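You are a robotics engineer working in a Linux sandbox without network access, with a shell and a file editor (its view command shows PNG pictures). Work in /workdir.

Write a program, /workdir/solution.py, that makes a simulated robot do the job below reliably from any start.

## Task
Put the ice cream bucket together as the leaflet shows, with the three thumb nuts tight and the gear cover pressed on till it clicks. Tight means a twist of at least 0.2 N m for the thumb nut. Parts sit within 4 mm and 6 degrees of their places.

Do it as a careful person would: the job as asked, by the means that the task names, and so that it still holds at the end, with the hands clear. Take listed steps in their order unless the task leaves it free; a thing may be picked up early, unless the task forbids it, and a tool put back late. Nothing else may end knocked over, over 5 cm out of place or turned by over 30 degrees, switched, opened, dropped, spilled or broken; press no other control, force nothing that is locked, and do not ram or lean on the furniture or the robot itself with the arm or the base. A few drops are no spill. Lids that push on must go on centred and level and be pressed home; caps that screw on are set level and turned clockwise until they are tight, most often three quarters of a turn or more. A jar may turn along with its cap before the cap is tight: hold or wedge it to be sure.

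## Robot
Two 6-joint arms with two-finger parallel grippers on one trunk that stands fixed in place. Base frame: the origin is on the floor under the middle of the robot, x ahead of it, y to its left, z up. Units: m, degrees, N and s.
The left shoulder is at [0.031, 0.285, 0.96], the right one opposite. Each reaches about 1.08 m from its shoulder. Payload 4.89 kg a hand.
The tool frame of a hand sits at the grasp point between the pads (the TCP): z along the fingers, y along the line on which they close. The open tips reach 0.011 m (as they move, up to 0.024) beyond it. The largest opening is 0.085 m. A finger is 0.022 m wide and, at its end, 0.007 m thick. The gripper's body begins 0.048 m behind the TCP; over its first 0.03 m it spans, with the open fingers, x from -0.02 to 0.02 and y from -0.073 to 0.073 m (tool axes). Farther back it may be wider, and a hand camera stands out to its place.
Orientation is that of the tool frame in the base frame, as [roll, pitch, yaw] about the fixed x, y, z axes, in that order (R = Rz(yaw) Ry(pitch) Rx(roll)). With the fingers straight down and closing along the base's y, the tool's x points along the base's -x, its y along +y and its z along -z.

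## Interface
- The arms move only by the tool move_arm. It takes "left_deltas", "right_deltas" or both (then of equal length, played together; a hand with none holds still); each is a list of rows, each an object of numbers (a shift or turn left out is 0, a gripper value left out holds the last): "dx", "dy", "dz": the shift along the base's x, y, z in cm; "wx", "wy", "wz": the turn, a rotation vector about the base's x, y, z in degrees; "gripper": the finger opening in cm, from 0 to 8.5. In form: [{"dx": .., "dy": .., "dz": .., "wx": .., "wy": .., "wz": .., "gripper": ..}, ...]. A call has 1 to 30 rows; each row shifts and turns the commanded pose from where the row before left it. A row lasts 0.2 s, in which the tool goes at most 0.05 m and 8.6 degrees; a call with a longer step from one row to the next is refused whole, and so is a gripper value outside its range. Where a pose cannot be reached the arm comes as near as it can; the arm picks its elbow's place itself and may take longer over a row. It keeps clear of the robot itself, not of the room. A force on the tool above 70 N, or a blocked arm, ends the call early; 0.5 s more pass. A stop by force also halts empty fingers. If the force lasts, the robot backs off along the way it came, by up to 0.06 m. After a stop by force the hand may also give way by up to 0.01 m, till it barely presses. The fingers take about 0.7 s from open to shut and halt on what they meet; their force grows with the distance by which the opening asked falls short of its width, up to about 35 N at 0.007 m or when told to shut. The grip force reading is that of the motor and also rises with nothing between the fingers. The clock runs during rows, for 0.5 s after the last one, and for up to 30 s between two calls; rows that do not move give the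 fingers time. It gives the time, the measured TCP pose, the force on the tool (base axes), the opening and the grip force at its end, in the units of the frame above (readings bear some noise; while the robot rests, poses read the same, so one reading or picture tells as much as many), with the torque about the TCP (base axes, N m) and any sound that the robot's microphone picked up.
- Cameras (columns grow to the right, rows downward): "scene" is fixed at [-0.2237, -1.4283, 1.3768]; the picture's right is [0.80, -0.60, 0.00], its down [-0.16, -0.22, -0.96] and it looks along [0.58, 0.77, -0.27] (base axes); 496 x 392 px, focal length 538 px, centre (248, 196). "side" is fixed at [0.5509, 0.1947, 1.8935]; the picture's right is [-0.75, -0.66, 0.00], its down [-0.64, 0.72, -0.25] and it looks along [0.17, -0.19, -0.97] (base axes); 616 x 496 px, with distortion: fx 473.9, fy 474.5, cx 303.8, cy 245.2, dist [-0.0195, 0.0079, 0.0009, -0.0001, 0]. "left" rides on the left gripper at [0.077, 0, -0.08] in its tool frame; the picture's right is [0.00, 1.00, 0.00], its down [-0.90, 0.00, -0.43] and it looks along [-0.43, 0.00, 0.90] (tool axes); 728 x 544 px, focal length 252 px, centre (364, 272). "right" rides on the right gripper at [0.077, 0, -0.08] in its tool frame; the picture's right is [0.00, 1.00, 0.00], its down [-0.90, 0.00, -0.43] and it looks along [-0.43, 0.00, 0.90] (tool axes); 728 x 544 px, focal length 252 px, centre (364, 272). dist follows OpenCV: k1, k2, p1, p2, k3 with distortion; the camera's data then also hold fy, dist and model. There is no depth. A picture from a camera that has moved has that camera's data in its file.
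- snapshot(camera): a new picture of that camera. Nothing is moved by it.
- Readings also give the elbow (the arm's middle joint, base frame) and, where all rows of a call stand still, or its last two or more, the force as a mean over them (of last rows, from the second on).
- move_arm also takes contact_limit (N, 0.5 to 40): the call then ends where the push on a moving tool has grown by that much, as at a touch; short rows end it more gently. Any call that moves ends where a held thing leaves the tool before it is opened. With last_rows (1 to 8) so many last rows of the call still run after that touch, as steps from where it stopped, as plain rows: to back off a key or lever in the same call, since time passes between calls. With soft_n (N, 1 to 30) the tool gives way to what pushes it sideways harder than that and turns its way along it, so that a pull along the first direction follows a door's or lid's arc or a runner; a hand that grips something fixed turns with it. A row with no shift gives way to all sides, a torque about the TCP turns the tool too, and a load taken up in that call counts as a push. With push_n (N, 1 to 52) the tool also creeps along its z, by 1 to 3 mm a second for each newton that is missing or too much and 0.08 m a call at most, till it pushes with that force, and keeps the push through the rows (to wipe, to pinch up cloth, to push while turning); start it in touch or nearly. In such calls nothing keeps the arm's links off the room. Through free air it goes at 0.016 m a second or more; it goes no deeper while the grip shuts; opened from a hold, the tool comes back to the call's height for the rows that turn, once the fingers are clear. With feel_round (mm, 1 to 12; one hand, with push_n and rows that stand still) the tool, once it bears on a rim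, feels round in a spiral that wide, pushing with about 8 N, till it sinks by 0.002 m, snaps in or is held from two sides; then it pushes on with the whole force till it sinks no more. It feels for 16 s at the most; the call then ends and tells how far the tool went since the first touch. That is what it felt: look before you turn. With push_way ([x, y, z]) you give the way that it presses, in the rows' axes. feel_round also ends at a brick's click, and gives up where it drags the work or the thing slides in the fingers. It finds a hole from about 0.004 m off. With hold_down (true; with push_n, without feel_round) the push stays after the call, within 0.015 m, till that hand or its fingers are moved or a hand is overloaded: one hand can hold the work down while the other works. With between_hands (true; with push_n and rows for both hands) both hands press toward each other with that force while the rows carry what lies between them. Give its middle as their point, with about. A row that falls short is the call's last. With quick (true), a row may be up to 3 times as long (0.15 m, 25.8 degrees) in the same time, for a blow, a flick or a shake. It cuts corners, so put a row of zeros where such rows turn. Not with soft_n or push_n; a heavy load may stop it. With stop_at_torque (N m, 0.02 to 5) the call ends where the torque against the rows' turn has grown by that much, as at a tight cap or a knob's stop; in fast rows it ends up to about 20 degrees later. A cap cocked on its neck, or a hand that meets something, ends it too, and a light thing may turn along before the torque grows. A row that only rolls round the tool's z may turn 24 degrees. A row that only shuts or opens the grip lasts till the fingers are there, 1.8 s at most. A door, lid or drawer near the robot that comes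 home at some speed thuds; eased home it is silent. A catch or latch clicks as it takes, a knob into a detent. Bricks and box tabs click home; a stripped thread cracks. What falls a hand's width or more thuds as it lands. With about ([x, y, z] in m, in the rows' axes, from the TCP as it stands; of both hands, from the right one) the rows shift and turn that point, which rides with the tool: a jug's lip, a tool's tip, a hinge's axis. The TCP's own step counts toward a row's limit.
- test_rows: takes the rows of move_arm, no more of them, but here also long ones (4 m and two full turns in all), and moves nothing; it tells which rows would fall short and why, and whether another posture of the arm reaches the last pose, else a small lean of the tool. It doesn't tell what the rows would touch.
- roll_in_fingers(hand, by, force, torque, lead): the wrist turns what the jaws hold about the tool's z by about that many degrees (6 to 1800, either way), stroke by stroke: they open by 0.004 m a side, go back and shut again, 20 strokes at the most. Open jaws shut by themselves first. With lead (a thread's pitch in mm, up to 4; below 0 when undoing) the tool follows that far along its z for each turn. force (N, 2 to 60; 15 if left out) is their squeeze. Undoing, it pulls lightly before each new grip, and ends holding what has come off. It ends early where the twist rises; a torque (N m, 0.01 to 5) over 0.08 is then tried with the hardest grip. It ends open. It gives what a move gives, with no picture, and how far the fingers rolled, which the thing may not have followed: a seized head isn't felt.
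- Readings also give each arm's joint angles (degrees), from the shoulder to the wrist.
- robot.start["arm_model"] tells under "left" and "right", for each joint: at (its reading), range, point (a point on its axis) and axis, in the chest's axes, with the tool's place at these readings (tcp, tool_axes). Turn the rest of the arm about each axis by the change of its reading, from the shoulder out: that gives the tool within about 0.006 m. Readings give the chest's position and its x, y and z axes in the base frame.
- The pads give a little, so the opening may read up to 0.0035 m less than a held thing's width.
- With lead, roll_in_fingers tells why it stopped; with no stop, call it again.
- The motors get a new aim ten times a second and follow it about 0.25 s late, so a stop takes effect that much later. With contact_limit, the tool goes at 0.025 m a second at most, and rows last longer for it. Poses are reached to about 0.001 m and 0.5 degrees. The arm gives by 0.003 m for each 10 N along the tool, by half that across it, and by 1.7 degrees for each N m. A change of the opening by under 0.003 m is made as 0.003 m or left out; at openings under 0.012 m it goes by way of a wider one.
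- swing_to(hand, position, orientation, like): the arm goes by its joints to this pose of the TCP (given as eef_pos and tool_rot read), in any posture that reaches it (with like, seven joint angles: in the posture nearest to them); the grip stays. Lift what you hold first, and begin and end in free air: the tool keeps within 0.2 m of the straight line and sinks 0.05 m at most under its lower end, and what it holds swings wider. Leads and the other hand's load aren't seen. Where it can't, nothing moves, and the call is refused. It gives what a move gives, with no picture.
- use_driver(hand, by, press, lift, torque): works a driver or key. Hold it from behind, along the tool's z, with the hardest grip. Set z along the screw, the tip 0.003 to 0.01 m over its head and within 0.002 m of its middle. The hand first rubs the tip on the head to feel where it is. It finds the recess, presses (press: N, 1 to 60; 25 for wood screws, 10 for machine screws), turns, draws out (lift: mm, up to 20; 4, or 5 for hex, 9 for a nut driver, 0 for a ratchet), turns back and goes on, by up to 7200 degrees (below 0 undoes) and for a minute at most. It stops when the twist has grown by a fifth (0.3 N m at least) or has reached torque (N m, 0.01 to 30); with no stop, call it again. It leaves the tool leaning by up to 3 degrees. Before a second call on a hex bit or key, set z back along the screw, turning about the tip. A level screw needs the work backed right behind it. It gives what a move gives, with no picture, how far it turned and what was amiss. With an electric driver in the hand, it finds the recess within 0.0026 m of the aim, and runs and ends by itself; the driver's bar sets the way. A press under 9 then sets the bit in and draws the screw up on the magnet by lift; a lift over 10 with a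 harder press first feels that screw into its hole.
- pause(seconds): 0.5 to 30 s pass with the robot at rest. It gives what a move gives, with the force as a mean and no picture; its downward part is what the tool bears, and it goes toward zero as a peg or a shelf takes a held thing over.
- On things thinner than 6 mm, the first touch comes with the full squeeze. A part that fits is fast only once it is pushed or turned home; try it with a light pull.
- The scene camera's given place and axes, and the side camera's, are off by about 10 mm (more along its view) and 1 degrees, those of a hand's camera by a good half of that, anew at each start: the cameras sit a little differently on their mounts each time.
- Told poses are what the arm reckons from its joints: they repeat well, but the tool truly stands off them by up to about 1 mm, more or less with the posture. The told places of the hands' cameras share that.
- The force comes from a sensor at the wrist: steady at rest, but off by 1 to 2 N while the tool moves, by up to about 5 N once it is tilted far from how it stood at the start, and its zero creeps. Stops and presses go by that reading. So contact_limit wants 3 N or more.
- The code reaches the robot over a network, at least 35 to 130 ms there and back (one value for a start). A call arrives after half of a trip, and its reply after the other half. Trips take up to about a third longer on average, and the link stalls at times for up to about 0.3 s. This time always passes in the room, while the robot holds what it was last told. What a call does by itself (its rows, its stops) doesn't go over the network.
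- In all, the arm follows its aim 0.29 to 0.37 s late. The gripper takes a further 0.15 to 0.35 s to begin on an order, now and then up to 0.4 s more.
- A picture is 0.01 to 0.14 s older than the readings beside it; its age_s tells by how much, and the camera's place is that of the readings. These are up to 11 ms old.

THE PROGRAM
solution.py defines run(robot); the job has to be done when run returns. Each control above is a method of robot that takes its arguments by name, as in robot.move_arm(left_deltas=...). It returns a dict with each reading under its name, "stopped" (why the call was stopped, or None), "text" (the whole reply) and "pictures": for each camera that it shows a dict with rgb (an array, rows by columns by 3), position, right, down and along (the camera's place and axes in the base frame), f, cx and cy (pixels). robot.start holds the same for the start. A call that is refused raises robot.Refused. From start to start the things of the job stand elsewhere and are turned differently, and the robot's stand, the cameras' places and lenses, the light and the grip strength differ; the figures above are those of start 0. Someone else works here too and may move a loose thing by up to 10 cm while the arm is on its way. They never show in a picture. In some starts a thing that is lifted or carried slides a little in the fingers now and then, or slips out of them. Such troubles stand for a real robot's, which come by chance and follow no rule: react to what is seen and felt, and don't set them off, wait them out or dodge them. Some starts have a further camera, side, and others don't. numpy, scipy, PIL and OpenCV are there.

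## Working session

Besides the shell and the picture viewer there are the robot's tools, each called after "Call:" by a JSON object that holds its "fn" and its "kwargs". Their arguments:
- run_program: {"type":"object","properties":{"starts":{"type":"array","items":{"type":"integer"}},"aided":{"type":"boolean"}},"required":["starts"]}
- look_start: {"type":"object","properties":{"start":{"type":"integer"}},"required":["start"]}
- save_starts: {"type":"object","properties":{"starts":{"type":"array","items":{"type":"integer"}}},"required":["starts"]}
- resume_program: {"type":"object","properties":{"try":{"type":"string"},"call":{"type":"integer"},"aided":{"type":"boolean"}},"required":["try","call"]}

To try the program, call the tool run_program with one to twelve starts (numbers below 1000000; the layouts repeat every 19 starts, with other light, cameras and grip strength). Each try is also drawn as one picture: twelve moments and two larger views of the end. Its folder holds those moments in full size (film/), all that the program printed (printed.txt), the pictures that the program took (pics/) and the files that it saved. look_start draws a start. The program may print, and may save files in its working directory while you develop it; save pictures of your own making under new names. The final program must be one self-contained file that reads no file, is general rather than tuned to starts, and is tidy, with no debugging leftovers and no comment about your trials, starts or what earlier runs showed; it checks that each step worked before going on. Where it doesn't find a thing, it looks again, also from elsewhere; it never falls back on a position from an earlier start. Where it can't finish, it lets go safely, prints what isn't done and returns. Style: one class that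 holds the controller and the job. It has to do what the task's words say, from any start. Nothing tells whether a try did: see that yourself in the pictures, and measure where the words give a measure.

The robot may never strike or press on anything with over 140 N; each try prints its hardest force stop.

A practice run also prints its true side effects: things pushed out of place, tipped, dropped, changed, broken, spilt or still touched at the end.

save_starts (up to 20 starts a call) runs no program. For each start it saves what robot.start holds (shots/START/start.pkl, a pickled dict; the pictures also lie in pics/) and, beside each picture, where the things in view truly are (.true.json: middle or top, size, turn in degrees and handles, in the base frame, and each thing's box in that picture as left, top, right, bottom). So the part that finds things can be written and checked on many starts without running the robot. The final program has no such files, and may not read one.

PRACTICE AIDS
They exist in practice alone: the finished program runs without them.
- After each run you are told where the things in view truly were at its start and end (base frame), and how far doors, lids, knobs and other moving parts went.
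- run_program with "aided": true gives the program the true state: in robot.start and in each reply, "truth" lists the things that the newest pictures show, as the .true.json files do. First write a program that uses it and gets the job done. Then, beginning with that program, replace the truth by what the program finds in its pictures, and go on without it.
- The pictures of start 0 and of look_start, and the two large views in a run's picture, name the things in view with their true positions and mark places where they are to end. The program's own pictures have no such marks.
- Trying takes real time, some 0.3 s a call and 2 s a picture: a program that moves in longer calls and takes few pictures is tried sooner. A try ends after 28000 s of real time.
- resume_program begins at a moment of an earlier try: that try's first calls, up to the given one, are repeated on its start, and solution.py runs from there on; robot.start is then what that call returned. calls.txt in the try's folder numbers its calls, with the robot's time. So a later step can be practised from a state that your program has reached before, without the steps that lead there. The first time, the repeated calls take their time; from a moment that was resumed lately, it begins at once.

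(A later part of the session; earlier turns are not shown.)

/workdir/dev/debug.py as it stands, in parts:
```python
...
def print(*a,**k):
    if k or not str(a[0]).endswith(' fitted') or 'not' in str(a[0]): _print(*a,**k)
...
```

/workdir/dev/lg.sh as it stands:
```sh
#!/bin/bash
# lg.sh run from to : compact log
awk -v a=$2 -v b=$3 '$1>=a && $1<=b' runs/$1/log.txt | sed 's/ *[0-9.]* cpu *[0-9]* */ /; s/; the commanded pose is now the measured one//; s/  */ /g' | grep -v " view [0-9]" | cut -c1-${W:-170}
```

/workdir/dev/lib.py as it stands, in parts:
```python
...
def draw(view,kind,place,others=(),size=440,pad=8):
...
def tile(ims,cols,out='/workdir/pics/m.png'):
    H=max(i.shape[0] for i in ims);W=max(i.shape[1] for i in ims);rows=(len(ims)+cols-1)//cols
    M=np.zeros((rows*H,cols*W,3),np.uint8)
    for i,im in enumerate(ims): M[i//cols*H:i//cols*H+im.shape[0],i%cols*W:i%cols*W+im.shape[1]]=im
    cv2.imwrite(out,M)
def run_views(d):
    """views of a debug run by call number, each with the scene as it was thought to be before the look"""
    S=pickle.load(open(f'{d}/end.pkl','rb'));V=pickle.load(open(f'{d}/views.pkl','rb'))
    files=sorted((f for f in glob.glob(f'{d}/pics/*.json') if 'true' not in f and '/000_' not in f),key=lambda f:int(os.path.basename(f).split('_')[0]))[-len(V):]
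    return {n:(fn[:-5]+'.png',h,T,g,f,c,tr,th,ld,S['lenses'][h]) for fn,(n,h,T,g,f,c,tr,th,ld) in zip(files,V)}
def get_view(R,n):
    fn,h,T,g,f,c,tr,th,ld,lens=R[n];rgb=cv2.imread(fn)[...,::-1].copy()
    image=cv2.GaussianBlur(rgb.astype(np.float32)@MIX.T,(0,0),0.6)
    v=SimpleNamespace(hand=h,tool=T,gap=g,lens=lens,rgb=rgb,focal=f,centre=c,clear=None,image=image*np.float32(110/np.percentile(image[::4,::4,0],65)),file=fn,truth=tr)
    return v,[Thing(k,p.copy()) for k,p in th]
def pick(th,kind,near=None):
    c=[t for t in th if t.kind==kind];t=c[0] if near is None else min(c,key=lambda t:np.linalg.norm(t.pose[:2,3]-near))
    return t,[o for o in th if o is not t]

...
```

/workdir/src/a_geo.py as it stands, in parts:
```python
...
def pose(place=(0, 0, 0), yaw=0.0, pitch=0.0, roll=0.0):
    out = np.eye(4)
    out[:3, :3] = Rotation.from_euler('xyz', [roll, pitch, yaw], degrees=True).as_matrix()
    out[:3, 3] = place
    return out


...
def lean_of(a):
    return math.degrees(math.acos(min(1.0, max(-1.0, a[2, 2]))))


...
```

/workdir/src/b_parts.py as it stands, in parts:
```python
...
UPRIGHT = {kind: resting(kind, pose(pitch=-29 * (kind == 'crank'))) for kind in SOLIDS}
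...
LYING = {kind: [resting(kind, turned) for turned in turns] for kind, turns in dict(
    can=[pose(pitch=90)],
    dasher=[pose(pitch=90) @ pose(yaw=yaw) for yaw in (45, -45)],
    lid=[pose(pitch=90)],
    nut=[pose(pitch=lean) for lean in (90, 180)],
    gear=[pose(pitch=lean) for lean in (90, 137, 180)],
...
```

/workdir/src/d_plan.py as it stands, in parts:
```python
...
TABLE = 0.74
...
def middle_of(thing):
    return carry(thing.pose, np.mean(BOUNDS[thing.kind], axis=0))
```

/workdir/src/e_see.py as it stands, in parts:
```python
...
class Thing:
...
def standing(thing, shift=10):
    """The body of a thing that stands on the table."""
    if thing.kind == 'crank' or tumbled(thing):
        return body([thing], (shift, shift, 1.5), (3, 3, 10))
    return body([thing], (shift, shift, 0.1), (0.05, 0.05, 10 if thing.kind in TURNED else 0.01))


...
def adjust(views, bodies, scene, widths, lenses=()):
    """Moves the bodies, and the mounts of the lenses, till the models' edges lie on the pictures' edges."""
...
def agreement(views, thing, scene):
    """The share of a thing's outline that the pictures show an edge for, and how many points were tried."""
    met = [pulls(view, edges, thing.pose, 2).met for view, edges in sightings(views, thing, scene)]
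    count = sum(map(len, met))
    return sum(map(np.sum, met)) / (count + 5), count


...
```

```bash
cd /workdir; export W=150; dev/lg.sh 017_start51 148 187 | grep -v line_up; echo; dev/lg.sh 017_start51 324 345 | grep -v line_up
```

```text
 148 LOAD 0.80/944 moved [-0.1 -0. 0. ] [ 0.1 -0.5 0.2] frame err [3.2 1.8 1.2] dyaw -0.4 lean 0.2/0
 148 ASM buc 0.70/338 can 0.83/65 das 0.00/0 lid 0.21/87 moved [-0. 0. 0.1] [ 0. -0. 0.] bucket err [2.5 3. 0.8] dyaw -0.2 lean 0.1/0
 149 move_arm l 5 {'contact_limit': 5} [689.6 14.3 945.6] gap 73.6 F [ 0.3 0.6 -3.9] 
 150 LOAD 0.81/945 moved [-0. 0. 0.] [-0. -0. 0.] frame err [2.1 0.9 0.4] dyaw -0.4 lean 0.2/0
 150 ASM buc 0.70/337 can 0.83/64 das 0.00/0 lid 0.25/87 moved [-0.3 -0.2 -0.2] [-0. -0. -0.] bucket err [2.3 2.8 0.5] dyaw -0.2 lean 0.1/0
 151 move_arm l 5 {'contact_limit': 5} [689.7 13.3 944.4] gap 73.6 F [ 0.2 0.5 -3.9] 
 152 LOAD 0.79/945 moved [ 0. -0. -0.] [-0. 0. 0.] frame err [3. 1. 0.5] dyaw 0.0 lean 0.4/0
 152 ASM buc 0.69/332 can 0.77/64 das 0.00/0 lid 0.25/86 moved [0.2 0.2 0.2] [ 0. -0. -0.] bucket err [2.4 3. 0.7] dyaw -0.2 lean 0.1/0
 153 move_arm l 5 {'contact_limit': 5} [690. 14.1 945.1] gap 73.6 F [ 0. 0.5 -3.7] 
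 154 LOAD 0.80/944 moved [-0. 0. -0.] [-0. -0. -0.] frame err [2.4 1.9 1.1] dyaw -0.4 lean 0.2/0
 154 ASM buc 0.69/332 can 0.81/64 das 0.00/0 lid 0.27/86 moved [-0.1 -0. -0.1] [-0. 0. 0.] bucket err [2.4 3. 0.7] dyaw -0.2 lean 0.1/0
 155 move_arm l 6 {'contact_limit': 5} [690.7 15. 935.3] gap 73.6 F [ 0.4 0.4 -3.8] 
 156 LOAD 0.81/941 moved [ 0. -0. 0.] [-0. -0. -0.] frame err [2.3 1.8 0.2] dyaw -0.4 lean 0.2/0
 156 ASM buc 0.70/298 can 0.73/69 das 0.06/12 lid 0.17/83 moved [ 0. 0.2 -0.2] [-0. 0. 0.] bucket err [2.4 3.2 0.5] dyaw -0.2 lean 0.1/0
 157 move_arm l 5 {'contact_limit': 5} [690.6 15. 936.3] gap 73.6 F [ 0.3 0.6 -3.8] 
 158 LOAD 0.81/941 moved [-0. -0. 0.] [0. 0. 0.] frame err [2.3 1.9 0. ] dyaw 0.1 lean 0.2/0
 158 ASM buc 0.72/303 can 0.75/68 das 0.06/11 lid 0.18/83 moved [-0. 0.1 -0. ] [-0. -0. -0.] bucket err [2.4 3.3 0.5] dyaw -0.2 lean 0.1/0
 159 move_arm l 5 {'contact_limit': 5} [690.6 15. 935.1] gap 73.6 F [ 0.7 0.1 -3.8] 
 160 LOAD 0.80/941 moved [ 0. -0. -0.] [-0. 0. 0.] frame err [3.2 1.8 0.9] dyaw 0.0 lean 0.5/0
 160 ASM buc 0.73/297 can 0.71/68 das 0.05/14 lid 0.18/82 moved [ 0.1 -0.2 0. ] [0. 0. 0.] bucket err [2.5 3. 0.5] dyaw -0.2 lean 0.1/0
 160 > sink 0.026 0.0
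 161 move_arm l 16 {'contact_limit': 5} [689.2 13.2 930. ] gap 73.6 F [-2.4 -1.1 -3.8] stopped in row 6 (left hand): the force on the tool changed by 
 162 move_arm l 3 {'push_n': 7, 'feel_round': 3, 'push_way': [0, 0, -1]} [683.4 15. 909.9] gap 72.8 F [-0.6 0.7 -2.3] 
 163 move_arm l 6 {'contact_limit': 5} [683.3 15. 909.7] gap 72.8 F [ 0.5 0.2 -2.3] stopped in row 3 (left hand): the force on the tool changed by as 
 163 > let_go
 164 move_arm l 1 [683.3 15. 909.8] gap 85.2 F [ 0.4 0.1 -0.3] 
 165 move_arm l 8 [683.4 15.8 954. ] gap 85.2 F [ 0.4 0.3 -0.4] 
 165 > confirm frame None
 166 move_arm l 6 [697.1 31.9 961.5] gap 85.2 F [-0.1 0.1 -0.3] 
 168 move_arm l 14 [669.9 33.1 961.1] gap 85.2 F [ 0.8 0.4 -0.5] 
 169 ASM buc 0.69/432 can 0.80/76 das 0.31/54 lid 0.17/94 moved [-4.5 3.1 0.4] [-0.1 -0. -0.6] bucket err [2.2 2.2 0.9] dyaw 0.2 lean 0.1/0
 169 ASM buc 0.59/383 can 0.85/50 das 0.50/57 lid 0.27/96 moved [-1.2 -0.5 -0.5] [-0.1 0. -0.2] bucket err [1. 1.9 0.4] dyaw -0.0 lean 0.2/0
 169 SITS [-1. -2.7 0.1] [-0. -0.7 3.2] frame err [-0.5 -2. -0.5] dyaw 2.2 lean 0.7/0
 169 !! Mishap the frame does not sit right
 169 > free_hand
 169 > let_go
 170 move_arm l 1 [669.9 33.1 961.1] gap 85.2 F [ 0.9 0.4 -0.6] 
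 171 move_arm l 8 [ 669.7 33.3 1006.1] gap 85.2 F [ 0.8 0.3 -0.3] 
 171 > find_again frame
 172 move_arm l 6 [665. 47.4 960.8] gap 85.2 F [ 0.3 0.5 -1.1] 
 174 move_arm l 15 [650.5 11.6 961.2] gap 85.2 F [ 0.4 0.6 -0.3] 
 175 > fit frame None
 175 > confirm frame None
 176 move_arm l 15 [672.8 35.2 961.3] gap 85.2 F [ 0.6 0. -0.3] 
 178 move_arm l 14 [698.5 33.8 961.2] gap 85.2 F [ 0.3 0.4 -0.7] 
 179 ASM buc 0.72/394 can 0.86/53 das 0.43/58 lid 0.18/94 moved [0. 0. 0.4] [-0. -0.1 0.1] bucket err [0.9 1.9 0.8] dyaw 0.1 lean 0.2/0
 179 ASM buc 0.72/419 can 0.87/79 das 0.39/56 lid 0.20/94 moved [ 1.2 0.4 -0.3] [ 0.1 -0. 0.1] bucket err [2. 2.2 0.6] dyaw 0.2 lean 0.1/0
 179 SITS [-0.2 -0.9 -0.3] [-0.6 0.1 0.3] frame err [ 1.8 0.2 -0.8] dyaw -0.5 lean 0.6/0
 179 > fit nut 75.0
 179 > take nut left tilt 0 cost 35
 180 move_arm l 21 [884.4 120.7 983.9] gap 46.4 F [ 0.3 0.3 -0.6] 
 181 CHECK 0.71/58 True moved [-0.8 0.4 -0. ] nut err [0.5 0.7 0.5] lean 0.0/0
 182 move_arm l 10 [891.2 117.5 818.8] gap 46.4 F [ 0.7 0.2 -0.5] 
 183 CHECK 0.82/66 True moved [-0.3 0. 0. ] nut err [0.1 0.7 0.5] lean 0.0/0
 184 move_arm l 15 {'contact_limit': 6} [891.4 117.2 767.6] gap 46.4 F [ 0.8 0.2 -0.5] 
 185 CHECK 0.72/118 True moved [-0.3 0.4 0. ] nut err [-0.1 1.1 0.5] lean 0.0/0
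 186 move_arm l 1 [891.4 117.1 767.6] gap 26.9 F [ 0.5 0.5 -0.6] 
 186 > lift 0.05
 187 move_arm l 9 [891.2 117.4 807.8] gap 0.0 F [ 0.5 0.8 -1.1] stopped in row 5 (left hand): the held thing left the tool
 187 !! Mishap the nut slipped out of the fingers
 187 > free_hand
 187 > let_go

 324 CHECK 0.56/301 True moved [-0.2 -0.2 0.8] crank err [-1.1 0.3 0.4] dyaw -0.5 lean 0.1/0
 325 move_arm r 1 [ 643.3 -330.1 849.2] gap 8.3 F [ 0.6 -0.6 0.7] 
 325 > lift 0.05
 326 move_arm r 9 [ 643.2 -330.2 898.9] gap 8.3 F [ 0.6 -0.7 -1.6] 
 327 LOAD 0.65/226 moved [ 0.5 0.3 -0.2] [ 0.5 -0. -0.2] crank err [-1.8 0.4 0.2] dyaw -0.2 lean 0.5/1
 327 > insert None 0.0
 328 move_arm r 18 [695.2 -61.4 986.3] gap 8.3 F [ 0. -1.1 -1.2] 
 329 LOAD 0.24/228 moved [0. 0. 0.] [0. 0. 0.] crank err [-4. 0.3 0.9] dyaw 0.6 lean 0.3/5
 329 !! Mishap the crank does not show in the fingers as it should
 329 > free_hand
 329 > put_away
 330 move_arm r 18 {'contact_limit': 12} [ 695.5 -61.5 1056.1] gap 8.3 F [ 0.3 -0.8 -1.4] 
 330 > set_down
 331 move_arm r 30 [ 707.3 -172.7 1023.2] gap 8.3 F [ 0.1 -0.4 -0.7] 
 332 move_arm r 14 [ 709.1 -190.9 835.4] gap 8.3 F [-0.1 -0.1 -0.8] 
 333 LOAD 0.63/258 moved [0.1 1.2 0. ] [ 4. -0.4 -0.7] crank err [-2.9 -0.6 0.9] dyaw 0.4 lean 28.9/29
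 334 move_arm r 11 {'contact_limit': 5} [ 707.9 -190.4 803.6] gap 8.3 F [ 0. 0.1 -0.5] 
 335 move_arm r 13 {'contact_limit': 4} [ 707.8 -190.5 797.2] gap 8.3 F [ 0. -0.2 -0.9] stopped in row 6 (right hand): the force on the tool changed b
 335 > let_go
 336 move_arm r 1 [ 707.8 -190.5 797.3] gap 21.6 F [ 0.2 -0.1 1. ] 
 337 move_arm r 8 [ 685.3 -194.7 836.2] gap 21.6 F [ 0.3 -0.5 0.8] 
 338 CHECK 0.56/340 True moved [-0.5 -1.4 -0. ] crank err [-2.4 -0.1 -0.3] dyaw 0.4 lean 28.9/29
 338 > find_again crank
 339 move_arm r 12 [ 780.3 -163.2 972.5] gap 85.2 F [-0.1 -0.9 0.4] 
 341 move_arm r 15 [ 746.3 -141.8 972.9] gap 85.2 F [ 0.1 -1. 0.3] 
 342 > search_near crank
 342 > fit crank None
 342 > take crank right tilt 29 cost 33
 343 move_arm r 19 [ 685. -198.7 988.4] gap 30.4 F [ 0.2 -0.3 0.9] 
 344 CHECK 0.50/227 True moved [-0.1 -0.8 0.8] crank err [-2.2 0.4 -0.1] dyaw 0.1 lean 28.5/29
 345 move_arm r 9 [ 685.8 -199.2 839.9] gap 30.4 F [-0.2 -0.4 1.1] 
```

```bash
cd /workdir; export W=200; dev/lg.sh 017_start51 392 467 | grep -v "line_up\|ASM"
```

```text
 392 LOAD 0.74/123 moved [ 0.1 -0. -0. ] [ 0. 0. -0.] cover err [-1.4 0.4 -0.2] dyaw 0.5 lean 0.2/0
 393 move_arm r 5 {'contact_limit': 5} [682.3 16.5 985.8] gap 17.2 F [-0.9 -0.3 -0.8] 
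 394 LOAD 0.76/122 moved [-0.1 0. -0. ] [-0. -0.1 0. ] cover err [-2. 0.5 -0.4] dyaw 0.0 lean 0.2/0
 395 move_arm r 5 {'contact_limit': 5} [682.2 16.1 986.5] gap 17.2 F [-0.9 -0.7 -1.2] 
 396 LOAD 0.84/121 moved [ 0.1 -0.1 -0. ] [0.1 0.1 2.6] cover err [-1.2 0.2 0.2] dyaw -2.1 lean 0.1/0
 396 > sink 0.009 0.003
 397 move_arm r 9 {'contact_limit': 5} [682. 15.6 982.8] gap 17.2 F [-0.9 -0.9 1.1] stopped in row 4 (right hand): the force on the tool changed by as much as was asked; the commanded pose now lies on
 397 > press_home cover
 398 move_arm r 12 {'push_n': 28} [681.3 15.7 982.2] gap 17.2 F [-8.4 -6. 26.5] 
 399 move_arm r 12 {'push_n': 40} [680.4 15.4 981.8] gap 17.2 F [-10.7 -5.7 39.1] 
 399 !! Mishap the cover did not click
 399 > free_hand
 399 > put_away
 400 move_arm r 16 {'contact_limit': 12} [681.4 16.1 982.2] gap 17.2 F [-0.5 -0.5 2.2] stopped in row 2 (right hand): the force on the tool changed by as much as was asked; the commanded pose now lies
 400 > set_down
 401 move_arm r 26 [ 824.3 -150.8 853.3] gap 17.2 F [-0.7 -0.2 -0.3] 
 402 LOAD 0.84/124 moved [ 0.4 -0.2 3. ] [ 0.2 0.6 -1.2] cover err [-1.3 -0. 0.1] dyaw -1.4 lean 0.5/1
 403 move_arm r 10 {'contact_limit': 5} [ 824.7 -149.7 824.5] gap 17.2 F [-0.8 -0.2 -0.2] 
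 404 move_arm r 13 {'contact_limit': 4} [ 824.8 -150.4 816.1] gap 17.2 F [-0.8 -0.5 0.9] stopped in row 7 (right hand): the force on the tool changed by as much as was asked; the commanded pose now li
 404 > let_go
 405 move_arm r 1 [ 824.8 -150.4 816.1] gap 31.6 F [-0.7 -0.5 0.6] 
 406 move_arm r 8 [ 824.2 -150.5 861.1] gap 31.6 F [-0.6 -0.5 0.1] 
 407 CHECK 0.88/164 True moved [ 0.2 -0.1 0. ] cover err [-0.8 0.9 0. ] dyaw -0.9 lean 0.0/0
 407 > find_again cover
 408 move_arm r 8 [ 792.5 -155.2 976.5] gap 85.2 F [-0.4 -0.7 0.5] 
 410 move_arm r 15 [ 819.1 -181.9 977.2] gap 85.2 F [-0.5 -0.7 0.3] 
 411 > search_near cover
 411 > fit cover None
 411 > find_slot cover
 412 move_arm r 7 [ 805.6 -261.8 976.8] gap 85.2 F [-0.2 -0.3 0.3] 
 413 CHECK 0.90/108 True moved [ 0. 0.1 -0. ] cover err [-1.3 0.8 0. ] dyaw -173.0 lean 0.0/0
 414 move_arm r 14 [ 712.4 -166.3 976.3] gap 85.2 F [-0.5 -0.5 0.6] 
 415 CHECK 0.82/108 True moved [-0.4 -0.1 -0. ] cover err [-1.7 0.7 0. ] dyaw -173.0 lean 0.0/0
 416 move_arm r 8 [ 734.6 -139.9 976.8] gap 85.2 F [-0.8 -0.7 0.3] 
 417 CHECK 0.83/109 True moved [-0.3 0.1 -0. ] cover err [-2. 0.8 -0. ] dyaw 0.1 lean 0.0/0
 417 > take cover right tilt 0 cost 35
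 418 move_arm r 7 [ 824.7 -149.8 987.9] gap 40.5 F [-0.4 -0.7 0.4] 
 419 CHECK 0.78/105 True moved [ 0.4 -0.1 0. ] cover err [-1.6 0.8 -0. ] dyaw -0.7 lean 0.0/0
 420 move_arm r 10 [ 823.6 -150.4 862.3] gap 40.5 F [-0.5 -0.7 1.2] 
 421 CHECK 0.88/166 True moved [ 0.6 -0. -0. ] cover err [-1. 0.8 -0. ] dyaw -0.7 lean 0.0/0
 422 move_arm r 15 {'contact_limit': 6} [ 824.7 -150.5 811.9] gap 40.5 F [-0.4 -0.8 0.9] 
 423 CHECK 0.87/146 True moved [0.5 0.1 0. ] cover err [-0.5 0.8 0. ] dyaw -0.7 lean 0.0/0
 424 move_arm r 1 [ 825.1 -150.4 812.9] gap 17.7 F [-1.3 0. 4. ] 
 424 > lift 0.05
 425 move_arm r 9 [ 824.9 -150.5 862.1] gap 17.7 F [-0.2 -0.4 -1. ] 
 426 LOAD 0.85/128 moved [ 0.2 -0.1 0.2] [ 0.1 0.3 -0. ] cover err [-0.6 0.6 -0.2] dyaw -0.7 lean 0.4/0
 426 > insert None 0.0
 427 move_arm r 23 [ 682.5 15.8 1041.7] gap 17.2 F [ 0. -0.5 -0.7] 
 428 LOAD 0.75/126 moved [0.7 0.1 3.1] [-0.1 0.8 1.1] cover err [-1.8 0.8 -0.4] dyaw -1.0 lean 0.7/0
 429 move_arm r 9 {'contact_limit': 5} [ 682.9 15.8 1019.8] gap 17.2 F [-0.4 -0.5 -0.2] 
 430 LOAD 0.73/126 moved [ 0.1 0.2 -0. ] [-0.2 0. 0. ] cover err [-1.8 0.4 -0.2] dyaw -1.5 lean 0.5/0
 431 move_arm r 5 {'contact_limit': 5} [ 682.8 15.8 1020.2] gap 17.2 F [-0.4 -0.8 -0.6] 
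 432 LOAD 0.76/126 moved [ 0. 0. -0.] [-0. 0. 0.] cover err [-1.5 0.2 0.2] dyaw -1.0 lean 0.3/0
 433 move_arm r 5 {'contact_limit': 5} [ 682.8 15.8 1019.7] gap 17.2 F [-0.8 -0.8 -0.4] 
 434 LOAD 0.80/126 moved [ 0. -0.1 -0. ] [ 0.1 -0. -0. ] cover err [-1.7 0.7 -0.2] dyaw -1.5 lean 0.4/1
 435 move_arm r 11 {'contact_limit': 5} [683.1 15.9 989.3] gap 17.2 F [-0.5 -0.5 -0.3] 
 436 LOAD 0.82/121 moved [-0. 0. -0.] [-0. -0.1 0. ] cover err [-1.8 0. -0.4] dyaw -0.9 lean 0.1/0
 437 move_arm r 5 {'contact_limit': 5} [681.9 16. 989.2] gap 17.2 F [-0.5 -0.8 -0.2] 
 438 LOAD 0.78/122 moved [ 0.1 -0. -0. ] [ 0. 0.1 -0. ] cover err [-1.1 0.2 0.2] dyaw -1.0 lean 0.2/0
 439 move_arm r 5 {'contact_limit': 5} [682.9 14.9 988.3] gap 17.2 F [-0.2 -0.1 -0.7] 
 440 LOAD 0.77/119 moved [-0.1 -0. 0. ] [ 0.1 -0.1 -0. ] cover err [-1.6 0. 0.3] dyaw -1.4 lean 0.1/0
 440 > sink 0.009 0.003
 441 move_arm r 9 {'contact_limit': 5} [681.7 16. 986. ] gap 17.2 F [-0.5 -0.7 0.9] stopped in row 5 (right hand): the force on the tool changed by as much as was asked; the commanded pose now lies on
 442 move_arm r 12 {'contact_limit': 15} [ 682.7 15.7 1023. ] gap 17.2 F [-0.1 -0.3 -1.2] 
 443 LOAD 0.77/126 moved [0.2 0.1 0. ] [-0.1 0.2 0. ] cover err [-1.9 0.2 -0.1] dyaw -1.5 lean 0.4/0
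 444 move_arm r 5 {'contact_limit': 5} [ 682.6 15.8 1020.5] gap 17.2 F [ 0. -0.4 -0.7] 
 445 LOAD 0.76/126 moved [-0. 0. -0.] [-0. -0.1 0. ] cover err [-1.9 0.3 -0.3] dyaw -0.9 lean 0.2/1
 446 move_arm r 5 {'contact_limit': 5} [ 682.6 15.9 1020.2] gap 17.2 F [-0.1 0.3 -0.6] 
 447 LOAD 0.77/126 moved [-0. 0. 0.] [-0. 0. 0.] cover err [-1.8 0. -0.1] dyaw -1.5 lean 0.3/0
 448 move_arm r 5 {'contact_limit': 5} [ 682.5 15.1 1019.9] gap 17.2 F [-0.3 -0.1 -0.7] 
 449 LOAD 0.75/126 moved [-0. 0. 0.] [-0.1 -0.1 0. ] cover err [-2. 0.2 -0.3] dyaw -1.0 lean 0.3/0
 450 move_arm r 11 {'contact_limit': 5} [682.6 15.5 989.3] gap 17.2 F [-0.6 -0.6 0. ] 
 451 LOAD 0.82/121 moved [ 0. -0.1 -0.1] [ 0.2 0. -0. ] cover err [-2.1 0.1 0.2] dyaw -1.0 lean 0.3/0
 452 move_arm r 5 {'contact_limit': 5} [682.6 15.5 988.9] gap 17.2 F [-0.9 -0.8 -0.2] 
 453 LOAD 0.78/121 moved [-0. 0. -0.] [-0. -0. 0.] cover err [-1.9 0. -0.2] dyaw -1.4 lean 0.3/0
 454 move_arm r 5 {'contact_limit': 5} [681.6 15.8 988.5] gap 17.2 F [-0.5 -1.1 -0.3] 
 455 LOAD 0.73/122 moved [ 0. 0. -0.] [0. 0. 0.] cover err [-2. 0.8 0.6] dyaw -1.5 lean 0.3/0
 455 > sink 0.009 0.003
 456 move_arm r 9 {'contact_limit': 5} [682.6 15.5 986.2] gap 17.2 F [-0.9 -0.5 1.4] stopped in row 4 (right hand): the force on the tool changed by as much as was asked; the commanded pose now lies o
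 457 move_arm r 3 {'push_n': 7, 'feel_round': 3, 'push_way': [0, 0, -1]} [683.9 15.4 981.1] gap 17.2 F [-0.2 -0.5 1.1] stopped in row 3 (right hand): it sank and bears again, or is held from two sides
 458 move_arm r 5 {'contact_limit': 5} [684. 15.4 981. ] gap 17.2 F [-0.2 -0.9 3.2] 
 458 > press_home cover
 459 move_arm r 12 {'push_n': 28} [684.2 15.5 977.2] gap 17.2 F [-0.1 -2.1 27.2] heard: snap
 460 move_arm r 7 [684.5 15.7 975.3] gap 31.3 F [ 0.1 -1.6 17. ] 
 460 > let_go
 461 move_arm r 1 [684.8 15.5 976.2] gap 46.1 F [-0.5 -1. 0.6] 
 462 move_arm r 8 [ 684. 14.9 1011.8] gap 46.1 F [-0.4 -0.7 0.3] 
 462 > confirm cover None
 463 move_arm r 6 [693.2 -4.6 976.8] gap 84.8 F [ 0. -0.4 0.5] 
 465 move_arm r 14 [667. 1.2 976.7] gap 84.8 F [ 0.3 -1. 0.6] 
 466 SITS [0.4 0.2 0.4] [-0.2 0.1 -0.1] cover err [-2. 0.5 0.1] dyaw -1.0 lean 0.2/0
 466 > park
 467 move_arm r 19 [ 449.5 -499.7 1080. ] gap 84.8 F [-0.1 -0.2 0.7] 
```

```bash
cd /workdir; export W=170; dev/lg.sh 017_start47 163 176 | grep -v "line_up"; echo; dev/lg.sh 017_start56 316 330 | grep -v line_up; echo; dev/lg.sh 017_start58 536 553 | grep -v "line_up"
```

```text
 163 CHECK 0.84/729 True moved [ 0.3 -0.5 0. ] frame err [1. 2.3 0.1] dyaw 0.2 lean 0.1/0
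 164 move_arm l 15 {'contact_limit': 6} [813.3 268.3 755.9] gap 84.8 F [ 0.1 0.1 -0.4] 
 165 CHECK 0.79/1129 True moved [ 0.4 -0.4 0. ] frame err [1.4 1.9 0.2] dyaw 0.2 lean 0.1/0
 166 move_arm l 1 [813.2 268.4 755.9] gap 74.8 F [-0.9 0.8 -0.4] 
 166 > lift 0.05
 167 move_arm l 9 [813. 268.4 805.5] gap 73.2 F [-0.5 0.2 -4.7] 
 168 LOAD 0.09/1011 moved [0. 0. 0.] [0. 0. 0.] frame err [1.4 1.9 1. ] dyaw 6.0 lean 0.8/9
 168 !! Mishap the frame does not show in the fingers as it should
 168 > free_hand
 169 move_arm l 21 {'contact_limit': 4} [813.1 268.3 757.8] gap 72.8 F [-0.2 0. -2.4] stopped in row 15 (left hand): the force on the tool changed by as much as was asked
 169 > let_go
 170 move_arm l 1 [813.2 268.4 758.2] gap 85.2 F [-0.2 0.3 -0.9] 
 171 move_arm l 8 [813.3 268.5 802.8] gap 85.2 F [ 0.3 0.1 -0.7] 
 171 > find_again frame
 172 move_arm l 9 [789.8 240.6 961.2] gap 85.2 F [-0.6 1. -0.6] 
 174 move_arm l 14 [785. 278.6 961.2] gap 85.2 F [-0.6 0.3 -0.8] 
 175 > search_near frame
 175 > fit frame None
 175 > take frame left tilt 0 cost 33
 176 move_arm l 13 [812. 267.9 960.8] gap 85.2 F [-0.3 0.6 -0.5] 

 316 CHECK 0.83/109 True moved [-0. 0.7 0. ] cover err [0.8 0. 0. ] dyaw -119.0 lean 0.0/0
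 317 move_arm r 14 [ 748.1 -391. 976.6] gap 85.2 F [ 0. -0.9 0.3] 
 318 CHECK 0.79/109 True moved [ 0.1 -0.3 0. ] cover err [ 0.9 -0.3 0. ] dyaw -119.0 lean 0.0/0
 319 move_arm r 6 [ 759.6 -410. 977.6] gap 85.2 F [-0.2 0. 0.3] 
 320 CHECK 0.81/109 True moved [0.1 0.1 0. ] cover err [ 1. -0.2 0. ] dyaw -0.6 lean 0.0/0
 320 > take cover right tilt 0 cost 35
 321 move_arm r 7 [ 803.3 -489.6 989. ] gap 40.0 F [ 0.1 -0.1 0.3] 
 322 CHECK 0.77/105 True moved [-0.1 0.3 0. ] cover err [0.9 0.1 0. ] dyaw -0.2 lean 0.0/0
 323 move_arm r 10 [ 802.8 -488.8 862.2] gap 40.0 F [ 0.2 -0.4 1. ] 
 324 CHECK 0.79/167 True moved [ 0. -0. 0.] cover err [0.9 0.1 0.1] dyaw -0.2 lean 0.0/0
 325 move_arm r 15 {'contact_limit': 6} [ 802.6 -488.5 812.7] gap 40.0 F [ 0.3 -1. 1.8] stopped in row 13 (right hand): the force on the tool changed by as much as was as
 325 !! Mishap the hand met something on its way to the cover
 325 > free_hand
 325 > let_go
 326 move_arm r 1 [ 802.6 -488.5 812.7] gap 54.0 F [ 0.1 -0.5 0.9] 
 327 move_arm r 8 [ 802.6 -488.8 857.5] gap 54.0 F [ 0. -0.1 0.1] 
 327 > find_again cover
 328 move_arm r 9 [ 786.9 -459.7 977.3] gap 85.2 F [ 0.1 -0.1 0.2] 
 330 move_arm r 15 [ 771.2 -494.2 977.8] gap 85.2 F [ 0.1 -0.1 0.3] 

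 536 move_arm r 5 {'contact_limit': 5} [614.9 -17.8 959.7] gap 8.3 F [-0.5 -1.7 -1.7] 
 537 LOAD 0.57/258 moved [ 0. -0. -0.1] [-0. -0. 0.] crank err [-0.7 -0.2 1.8] dyaw -0.8 lean 0.2/1
 537 ASM buc 0.70/533 can 0.90/64 das 0.00/0 lid 0.54/86 fra 0.72/247 nut 0.78/73 nut 0.00/0 nut 0.44/67 gea 0.00/0 moved [-0.1 -0. -0. ] [0. 0. 0.] bucket err [ 0.3 -0. 
 537 > sink 0.019 0.0
 538 move_arm r 15 {'contact_limit': 5} [615. -17.5 943.5] gap 8.3 F [-0.6 -1.3 -1.2] stopped in row 10 (right hand): the force on the tool changed by as much as was aske
 539 move_arm r 3 {'push_n': 7, 'feel_round': 3, 'push_way': [0, 0, -1]} [610.2 -16.3 942.7] gap 8.9 F [-0.8 -0.9 0.6] stopped in row 3 (right hand): it sank and bears ag
 540 move_arm r 6 {'contact_limit': 5} [611.1 -17. 942.7] gap 8.3 F [-0.2 -1. 0.2] stopped in row 3 (right hand): the force on the tool changed by as much as was asked; t
 540 > let_go
 541 move_arm r 1 [611.1 -17. 942.7] gap 21.5 F [-0.6 -1. -0.1] 
 542 move_arm r 8 [609.4 -16.1 987.6] gap 21.5 F [-0.8 -1.2 -0.5] 
 542 > confirm crank None
 543 move_arm r 6 [664.9 -16.7 972.6] gap 85.1 F [-0.4 -1. -0.5] 
 545 move_arm r 15 [682.3 -37.8 973. ] gap 85.1 F [-0.5 -0.7 0. ] 
 546 ASM buc 0.52/383 can 0.70/62 das 0.20/10 lid 0.36/87 fra 0.79/627 nut 0.50/69 nut 0.85/75 nut 0.43/67 gea 0.44/84 moved [-3.4 0.7 -1.2] [ 0. 0.3 -0.3] bucket err [ 1
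 546 ASM buc 0.54/374 can 0.88/59 das 0.38/19 lid 0.26/91 fra 0.75/635 nut 0.59/66 nut 0.67/22 nut 0.25/67 gea 0.50/107 moved [-0.1 0.6 -0.3] [-0.1 0.1 -0.1] bucket err [
 546 SITS [-0.1 -1. 3.6] [-0.3 -0.5 0.1] crank err [-0. 0.6 0.8] dyaw -0.1 lean 0.6/0
 546 !! Mishap the crank does not sit right
 546 > free_hand
 546 > let_go
 547 move_arm r 1 [682.3 -37.8 973. ] gap 85.1 F [-0.5 -0.7 0.3] 
 548 move_arm r 8 [ 682. -37.6 1017.8] gap 85.1 F [-0.7 -1.1 -0.3] 
 548 > find_again crank
 549 move_arm r 7 [577.4 -49.1 972.4] gap 85.1 F [ 0. -1.4 -0.3] 
 551 move_arm r 14 [554.6 -18.4 972.3] gap 85.1 F [-0.1 -1.9 -0.6] 
 552 > fit crank None
 552 > confirm crank None
 553 move_arm r 7 [665.5 -15.1 972.1] gap 85.1 F [-0.7 -1.1 -0.4] 
```

```bash
cd /workdir; export W=230; dev/lg.sh 017_start58 296 365 | grep -v "line_up\|ASM"
```

```text
 296 CHECK 0.62/118 True moved [ 0.2 -0.1 0. ] nut err [1.2 0.3 0.5] lean 0.0/0
 297 move_arm l 1 [824.7 454.5 768.8] gap 27.1 F [ 0.5 -0.3 0.1] 
 297 > lift 0.05
 298 move_arm l 9 [824.6 454.5 818.1] gap 27.1 F [ 1. -0.7 -1.2] 
 299 LOAD 0.74/72 moved [0.5 0.1 0.1] [ 0. -0.4 -0. ] nut err [1.6 0.2 0.5] lean 0.4/1
 299 > insert -75.0 150.0
 300 move_arm l 20 [756.2 298.3 990.8] gap 0.0 F [ 0.6 -0.6 -0.4] stopped in row 10 (left hand): the held thing left the tool heard: thud
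 300 !! Mishap the nut slipped out of the fingers
 300 > free_hand
 300 > let_go
 301 move_arm l 1 [756.2 298.5 990.7] gap 22.1 F [ 0.7 -0.4 -0.6] 
 302 move_arm l 8 [ 756.4 298.4 1035.6] gap 22.1 F [ 0.4 -0.9 -0.6] 
 302 > find_again nut
 303 move_arm l 6 [731.9 320.1 971.9] gap 85.1 F [ 0.7 -1.2 -0.4] 
 305 move_arm l 15 [727.2 283. 971.8] gap 85.1 F [ 0.6 -0.2 -0.7] 
 306 > search_near nut
 306 > fit nut -75.0
 306 > take nut left tilt 0 cost 30
 307 move_arm l 11 [623.4 436.9 982.4] gap 46.5 F [ 0.7 -1.3 -0.6] 
 308 CHECK 0.58/62 True moved [-1. 0.4 -0. ] nut err [ 1.6 -0.6 0.5] lean 0.0/180
 309 move_arm l 11 [621.7 439. 818.5] gap 46.5 F [ 0.7 -0.8 -0.1] 
 310 CHECK 0.49/66 True moved [-2.1 1. 0. ] nut err [-0.5 0.4 0.5] lean 0.1/180
 311 move_arm l 14 {'contact_limit': 6} [619.4 438.7 768.5] gap 46.5 F [ 0.5 -0.8 -0.5] 
 312 CHECK 0.43/118 True moved [-0.6 0.7 -1.4] nut err [-1.2 1.1 -0.8] lean 0.2/180
 313 move_arm l 5 {'contact_limit': 6} [619. 439.7 767.6] gap 46.5 F [ 0.7 -0.9 -0.2] 
 314 CHECK 0.54/118 True moved [ 0.9 -0.7 -1.3] nut err [-0.3 0.4 -2.1] lean 0.2/180
 315 move_arm l 1 [618.9 440.2 767.7] gap 27.1 F [ 0.6 -0.4 -0.2] 
 315 > lift 0.05
 316 move_arm l 9 [618.9 439.9 817.4] gap 27.1 F [ 0.7 -0.7 -1.6] 
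 317 LOAD 0.50/73 moved [0.6 0.2 0.2] [0. 1. 0.] nut err [-0.3 0.4 -2.2] lean 0.8/180
 317 > insert -75.0 135.0
 318 move_arm l 19 [662.6 91.9 972.9] gap 27.1 F [ 0.5 -1. -0.4] 
 319 LOAD 0.54/73 moved [0.2 0.2 0.1] [ 0. 0.8 -0. ] nut err [ 1.1 2. -2.8] lean 0.8/179
 320 move_arm l 9 {'contact_limit': 5} [663.1 91.9 948.6] gap 27.1 F [ 0.7 -0.7 -0.5] 
 321 LOAD 0.56/74 moved [ 0. -0.5 0.1] [ 0.1 0.4 -0. ] nut err [ 1.7 1.6 -3. ] lean 0.7/179
 322 move_arm l 5 {'contact_limit': 5} [662.1 92. 949.6] gap 27.1 F [ 0.7 -0.8 -1.3] 
 323 LOAD 0.54/73 moved [ 0. -0.1 0.1] [ 0.1 0.3 -0. ] nut err [ 1.5 1.4 -2. ] lean 0.3/178
 324 move_arm l 5 {'contact_limit': 5} [663. 93. 949.2] gap 27.1 F [ 0.6 -0.9 -1. ] 
 325 LOAD 0.51/74 moved [-0. 0. 0.] [ 0.1 0. -0. ] nut err [ 1.6 1.3 -2.4] lean 0.4/178
 325 > sink 0.014 0.006
 326 move_arm l 10 {'contact_limit': 5} [662. 92.9 942.7] gap 27.1 F [ 0.6 -0.9 1. ] stopped in row 6 (left hand): the force on the tool changed by as much as was asked; the commanded pose now lies on the row's line, as far along 
 326 > tighten nut -75.0
 326 > let_go
 327 move_arm l 1 [662.1 92.9 942.7] gap 39.9 F [ 0.5 -0.7 -0.1] 
 328 move_arm l 8 [660.3 94.6 987.4] gap 39.9 F [ 0.3 -0.6 -0.9] 
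 329 move_arm l 11 [663.2 92. 975.3] gap 45.9 F [ 0.4 -0.7 -0.4] 
 330 > search_near nut
 331 move_arm l 11 {'contact_limit': 6} [664.3 90.1 940.6] gap 45.9 F [ 0.5 -0.7 -0.1] 
 332 roll_in_fingers l 0 {'hand': 'left', 'by': 1080, 'lead': 1.0, 'torque': 0.35} [661.6 90.8 940.5] gap 40.9 F [ 0.5 -0.9 -0.6] 
 333 roll_in_fingers l 0 {'hand': 'left', 'by': 1080, 'lead': 1.0, 'torque': 0.35} [661.8 91.3 940.8] gap 40.9 F [ 0.2 -0.8 -0.5] 
 334 roll_in_fingers l 0 {'hand': 'left', 'by': 1080, 'lead': 1.0, 'torque': 0.35} [661.7 91.4 942. ] gap 40.9 F [ 0.5 -0.3 -0.6] 
 335 roll_in_fingers l 0 {'hand': 'left', 'by': 1080, 'lead': 1.0, 'torque': 0.35} [661.9 91.1 943.1] gap 40.9 F [ 0.4 -0.4 -1. ] 
 336 roll_in_fingers l 0 {'hand': 'left', 'by': 1080, 'lead': 1.0, 'torque': 0.35} [661. 91.5 944.4] gap 40.3 F [-0.1 -1. -0.9] 
 336 !! Mishap the nut does not get tight
 336 > free_hand
 336 > let_go
 337 move_arm l 1 [661. 91.5 944.4] gap 54.5 F [-0.1 -0.7 -0.7] 
 338 move_arm l 8 [660.8 91.4 989.1] gap 54.8 F [ 0.3 -0.2 -1.4] 
 338 > find_again nut
 339 move_arm l 5 [695.9 95.2 972.7] gap 85.1 F [-0.4 -0.5 -1. ] 
 341 move_arm l 15 [668.3 124.3 973.9] gap 85.1 F [ 0.2 -0.9 -1.3] 
 342 > fit nut -75.0
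 342 > take nut left tilt 16 cost 36
 343 move_arm l 9 [683.4 100. 991.9] gap 46.5 F [ 0.1 -0.8 -1.1] 
 344 CHECK 0.43/67 True moved [-1.2 2.1 0.9] nut err [-1.6 -0.6 -4.9] lean 16.0/143
 345 move_arm l 6 [681.4 102.8 981.8] gap 46.5 F [ 0.7 -1. -0.4] 
 346 CHECK 0.41/66 True moved [ 0.3 -0.5 0. ] nut err [-1.3 -1.1 -4.9] lean 16.0/143
 347 move_arm l 15 {'contact_limit': 6} [670.2 93.9 932.9] gap 46.5 F [ 0.9 -0.6 -0.8] 
 348 > search_near nut
 348 CHECK 0.33/117 True moved [0. 0. 0.] nut err [-1.3 -1.1 -4.9] lean 16.0/143
 349 move_arm l 1 [669.8 93.6 933.2] gap 29.7 F [-1. -2.5 0.8] 
 349 > lift 0.05
 350 move_arm l 9 [670. 94.1 983.2] gap 29.7 F [ 0.9 -0.5 -1.6] 
 351 LOAD 0.36/87 moved [ 0.1 -0.6 0. ] [-0. 0.1 0. ] nut err [-0.3 -1.6 -4.2] lean 15.9/142
 351 > insert -75.0 135.0
 352 move_arm l 9 [664. 90.2 970.8] gap 29.7 F [ 0.1 -0.8 -0.9] 
 353 LOAD 0.28/88 moved [0. 0. 0.] [0. 0. 0.] nut err [ 0. -0.4 -4.5] lean 0.1/156
 353 !! Mishap the nut does not show in the fingers as it should
 353 > free_hand
 353 > put_away
 354 move_arm l 8 {'contact_limit': 12} [663.8 90.3 989.3] gap 29.7 F [ 0.3 -0.5 -1.9] 
 354 > set_down
 355 move_arm l 19 [675.7 200. 808.8] gap 29.7 F [ 0. -0.9 -1.2] 
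 356 LOAD 0.34/86 moved [ 0.2 -0.1 0. ] [ 0. -0. -0.] nut err [ 0.5 -1.3 -4.5] lean 0.1/156
 357 move_arm l 11 {'contact_limit': 5} [675.6 200.8 776.7] gap 29.7 F [-0.1 -0.7 -1.1] 
 358 move_arm l 13 {'contact_limit': 4} [676.2 200.6 767.9] gap 29.7 F [ 0.2 -0.7 -0.3] stopped in row 7 (left hand): the force on the tool changed by as much as was asked; the commanded pose now lies on the row's line, as far alo
 358 > let_go
 359 move_arm l 1 [676.2 200.5 767.9] gap 39.9 F [ 0. -0.8 -0.5] 
 360 move_arm l 8 [675.4 200.5 812.1] gap 39.9 F [ 0.1 -0.7 -1.2] 
 361 CHECK 0.54/66 True moved [-1.4 0.7 -0.3] nut err [-1.4 -0.3 0.2] lean 0.1/180
 361 > find_again nut
 362 move_arm l 14 [641.7 208.4 972.6] gap 85.1 F [ 0.7 -0.7 -0.7] 
 364 move_arm l 14 [656.7 172.6 972.6] gap 85.1 F [-0.1 -0.1 -0.9] 
 365 > search_near nut
 365 > fit nut -75.0
 365 > shift_aside nut
 365 > take nut left tilt 41 cost 52
```

```bash
cd /workdir; export W=150; dev/lg.sh 017_start58 365 470 | grep -v "line_up\|ASM\|move_arm l [0-9]* \[\|let_go\|lift"
```

```text
 365 > search_near nut
 365 > fit nut -75.0
 365 > shift_aside nut
 365 > take nut left tilt 41 cost 52
 367 CHECK 0.62/76 True moved [0.1 0.2 0. ] nut err [ 0.9 -0.8 -0.1] lean 179.3/180
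 369 CHECK 0.68/83 True moved [ 0. 0.1 -0.5] nut err [ 0.8 -0.6 -0.6] lean 179.9/180
 370 move_arm l 15 {'contact_limit': 6} [666.3 200.1 767.1] gap 44.6 F [-0.9 -0.2 -1.7] 
 371 CHECK 0.60/149 True moved [-0.6 0.3 0.4] nut err [ 0.2 -0.4 -0.2] lean 179.7/180
 372 move_arm l 5 {'contact_limit': 6} [665.3 200.2 768.2] gap 44.6 F [-0.8 -0.5 -2.3] 
 373 CHECK 0.57/149 True moved [ 0.5 0.2 -0.2] nut err [ 0.7 -0.3 -0.3] lean 179.3/180
 376 LOAD 0.62/116 moved [-0.2 0.2 -0.2] [-0.3 -0.4 0.6] nut err [ 2. 0.7 -1. ] lean 179.8/180
 376 > set_down
 379 LOAD 0.45/115 moved [-0. 0.1 0. ] [ 0.1 1.1 -0.2] nut err [-0.5 -2.8 0.8] lean 89.0/90
 380 move_arm l 11 {'contact_limit': 5} [674.9 219.1 775.3] gap 27.1 F [ 2.6 -1.3 -2.7] 
 381 move_arm l 12 {'contact_limit': 4} [674.9 219.9 764.1] gap 27.1 F [ 2.4 -2. -1.8] stopped in row 9 (left hand): the force on the tool changed by 
 384 CHECK 0.49/84 True moved [-3.6 -2. -0.7] nut err [ 0.5 -3.4 -1.2] lean 88.1/90
 384 > fit nut -75.0
 384 > shift_aside nut
 384 > take nut left tilt 22 cost 44
 386 CHECK 0.58/59 True moved [0.4 0.7 0. ] nut err [ 0.9 -2.7 -1.5] lean 90.0/90
 388 CHECK 0.64/81 True moved [-0.5 0.9 0.3] nut err [ 0.3 -1.8 -1.9] lean 94.8/90
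 389 move_arm l 15 {'contact_limit': 6} [672.3 201.5 769.4] gap 44.6 F [ 0.9 -1.1 -1. ] 
 390 CHECK 0.78/137 True moved [ 0. -1.1 1.3] nut err [ 0.3 -2.9 -0. ] lean 90.5/90
 391 move_arm l 5 {'contact_limit': 6} [671.8 200.7 771.9] gap 44.6 F [ 1.4 -1. -1.5] 
 392 CHECK 0.74/139 True moved [ 0.2 -0.6 0.9] nut err [ 0.5 -3.5 0.9] lean 90.4/90
 395 LOAD 0.72/92 moved [-3.5 0.4 1.2] [ 0.2 0.5 -0.8] nut err [ 0. -3. -0.4] lean 90.0/90
 395 > set_down
 397 LOAD 0.71/92 moved [-0.1 -0.1 0. ] [-0.1 0.3 0.5] nut err [-0.4 -0.9 -0.1] lean 87.8/88
 398 move_arm l 11 {'contact_limit': 5} [675.4 199.9 784.3] gap 26.7 F [ 0.7 -1.1 -0.8] 
 399 move_arm l 12 {'contact_limit': 4} [675.5 199.2 771.7] gap 26.7 F [ 0.7 -1.2 0. ] stopped in row 9 (left hand): the force on the tool changed by 
 402 CHECK 0.55/79 True moved [-0.4 0.3 -0.1] nut err [ 1. -1.4 -1.3] lean 92.3/90
 402 > fit nut -75.0
 402 > shift_aside nut
 402 > take nut left tilt 52 cost 50
 405 > search_near nut
 405 CHECK 0.25/59 True moved [0. 0. 0.] nut err [ 1. -1.4 -1.3] lean 92.3/90
 407 CHECK 0.73/77 True moved [ 1.8 -0.5 0.8] nut err [ 3. -2.2 -0.3] lean 90.9/90
 408 move_arm l 15 {'contact_limit': 6} [663.5 193.2 767.9] gap 43.9 F [-1.9 -0.5 -2.2] 
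 409 > search_near nut
 409 CHECK 0.36/144 True moved [0. 0. 0.] nut err [ 3. -2.2 -0.3] lean 90.9/90
 412 LOAD 0.57/95 moved [ 1.8 0.2 -1.7] [-1. 8.4 -0.7] nut err [ 4.1 -1.9 3.2] lean 99.2/90
 412 > set_down
 415 LOAD 0.57/97 moved [0.6 1. 0. ] [ 0.3 0.1 -0.7] nut err [ 0.6 2. -2.5] lean 1.0/9
 416 move_arm l 11 {'contact_limit': 5} [661.3 205.9 773.5] gap 27.1 F [ 0.3 -0.6 -3. ] 
 417 move_arm l 13 {'contact_limit': 4} [661.1 205.7 764.3] gap 27.1 F [ 0.8 -0.7 -1.9] stopped in row 7 (left hand): the force on the tool changed by
 420 CHECK 0.75/80 True moved [ 5.5 -5. -0.4] nut err [ 3.5 -1. 0.1] lean 0.1/0
 420 > fit nut -75.0
 420 > take nut left tilt 0 cost 31
 422 CHECK 0.63/63 True moved [-1.5 -0.2 -0. ] nut err [ 1.9 -1.2 0.1] lean 0.1/0
 424 CHECK 0.86/66 True moved [0.3 1.1 0. ] nut err [ 2.2 -0.1 0.1] lean 0.1/0
 425 move_arm l 15 {'contact_limit': 6} [679.2 195.7 767.9] gap 46.5 F [ 0.2 -1.3 -0.7] 
 426 CHECK 0.61/117 True moved [ 0.2 -0.1 0. ] nut err [ 2.5 -0.2 0.1] lean 0.1/0
 429 LOAD 0.73/70 moved [0.9 0.1 0. ] [ 0. -0.5 -0. ] nut err [ 1.6 -0. 0.5] lean 0.6/0
 429 > insert -75.0 315.0
 430 !! Mishap the nut slipped out of the fingers
 430 > free_hand
 432 > find_again nut
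 436 > search_near nut
 436 > fit nut -75.0
 436 > shift_aside nut
 436 > take nut left tilt 20 cost 54
 438 CHECK 0.84/51 True moved [ 0.9 -0.3 -0. ] nut err [ 2.6 -1.3 0.5] lean 0.0/0
 440 CHECK 0.82/69 True moved [ 0.3 -0.1 0. ] nut err [ 2.9 -1.4 0.5] lean 0.0/0
 441 move_arm l 15 {'contact_limit': 6} [693.2 132. 771. ] gap 46.5 F [ 1.5 -1.5 -1.1] 
 442 CHECK 0.72/132 True moved [ 0.1 -0.2 0. ] nut err [ 3. -1.6 0.5] lean 0.0/0
 445 LOAD 0.64/90 moved [-0.6 0.1 -0.1] [ 0.2 -0.2 -0.2] nut err [ 3. -1.2 0.1] lean 0.4/1
 445 > set_down
 447 LOAD 0.82/84 moved [ 0.2 -0.2 -0. ] [ 0.3 -0.6 -0.2] nut err [ 1.6 -0.3 -0.2] lean 1.0/1
 448 move_arm l 11 {'contact_limit': 5} [671.1 204.2 779.1] gap 27.1 F [ 0.7 -1.7 -1.6] 
 449 move_arm l 13 {'contact_limit': 4} [671. 204.3 771.1] gap 27.1 F [ 1.1 -1.8 0.2] stopped in row 7 (left hand): the force on the tool changed by a
 452 CHECK 0.81/70 True moved [1.2 0.5 0. ] nut err [ 2.2 -0.5 0.5] lean 0.0/0
 452 > fit nut -75.0
 452 > take nut left tilt 0 cost 31
 454 CHECK 0.61/61 True moved [-0.3 -0.3 0. ] nut err [ 1.9 -0.8 0.5] lean 0.0/0
 456 CHECK 0.82/66 True moved [ 0.2 0.5 -0. ] nut err [ 2.1 -0.3 0.5] lean 0.0/0
 457 move_arm l 14 {'contact_limit': 6} [676.1 201. 768. ] gap 45.9 F [ 0.8 -1.4 -0.6] 
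 458 CHECK 0.60/118 True moved [0.4 0.2 0. ] nut err [ 2.4 -0.2 0.5] lean 0.0/0
 461 LOAD 0.79/70 moved [0.4 0.1 0. ] [-0. -0.5 -0. ] nut err [ 1.7 -0.2 -0.2] lean 0.5/0
 461 > insert -75.0 240.0
 463 LOAD 0.75/71 moved [ 0.1 0.2 -0. ] [ 0. -0. 0.] nut err [ 2.6 -0.1 0.8] lean 0.2/0
 464 move_arm l 10 {'contact_limit': 5} [663.5 91. 946.1] gap 26.7 F [ 0.5 -1.6 -1.1] 
 465 LOAD 0.68/71 moved [ 0.1 0. -0.1] [ 0. -0.1 -0. ] nut err [2. 0.2 0.1] lean 0.3/0
 466 move_arm l 5 {'contact_limit': 5} [663.6 90.9 945.9] gap 26.7 F [ 0.6 -1.7 -0.7] 
 467 LOAD 0.77/70 moved [ 0. -0.1 -0.1] [ 0. -0. 0.] nut err [1.9 0.1 0. ] lean 0.2/1
 468 move_arm l 5 {'contact_limit': 5} [662.5 90.8 946. ] gap 26.7 F [ 0.7 -1.6 -1.1] 
 469 LOAD 0.71/70 moved [ 0.1 0. -0.1] [0. 0. 0.] nut err [2. 0.1 1. ] lean 0.2/1
 469 > sink 0.014 0.006
 470 move_arm l 10 {'contact_limit': 5} [662.1 90.8 938.2] gap 26.7 F [ 0.5 -1.2 -0.2] stopped in row 6 (left hand): the force on the tool changed by 
 470 > tighten nut -75.0
```

```bash
cd /workdir; cat > /tmp/a.py <<'E'
exec(open('/workdir/dev/lib.py').read())
R=run_views('runs/017_start58');print([n for n in R if 300<n<320])
ims=[]
V=[get_view(R,n)[0] for n in (304,306)]
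v,th=get_view(R,308);t,oth=pick(th,'nut',(0.62,0.44));m=middle_of(t)[:2]
for lying in [UPRIGHT['nut']]+LYING['nut'][1:]:
    x=Thing('nut',pose((*m,TABLE))@lying)
    for vs in (V,[get_view(R,308)[0]],[get_view(R,310)[0]],[get_view(R,312)[0]]):
        x=Thing('nut',pose((*m,TABLE))@lying)
        adjust(vs,[standing(x)],oth,(8,6,4,3,2,2));print(lean_of(x.pose).__round__(),x.pose[:3,3]*1000,agreement(vs,x,oth))
        ims+=[draw(v,'nut',x.pose,oth,size=240) for v in vs]
tile(ims,5)
E
python /tmp/a.py
```

```text
[304, 306, 308, 310, 312, 314, 317, 319]
0 [622.51 438.08 740.  ] (np.float64(0.4909090909090909), 105)
0 [621.22 438.5  740.  ] (np.float64(0.582089552238806), 62)
0 [622.03 438.57 740.  ] (np.float64(0.352112676056338), 66)
0 [622.3  439.18 740.  ] (np.float64(0.2032520325203252), 118)
179 [621.35 439.26 755.2 ] (np.float64(0.515527950310559), 156)
179 [622.15 438.43 756.14] (np.float64(0.782608695652174), 87)
178 [621.75 438.53 756.13] (np.float64(0.44761904761904764), 100)
178 [621.07 439.31 757.18] (np.float64(0.47126436781609193), 169)
```

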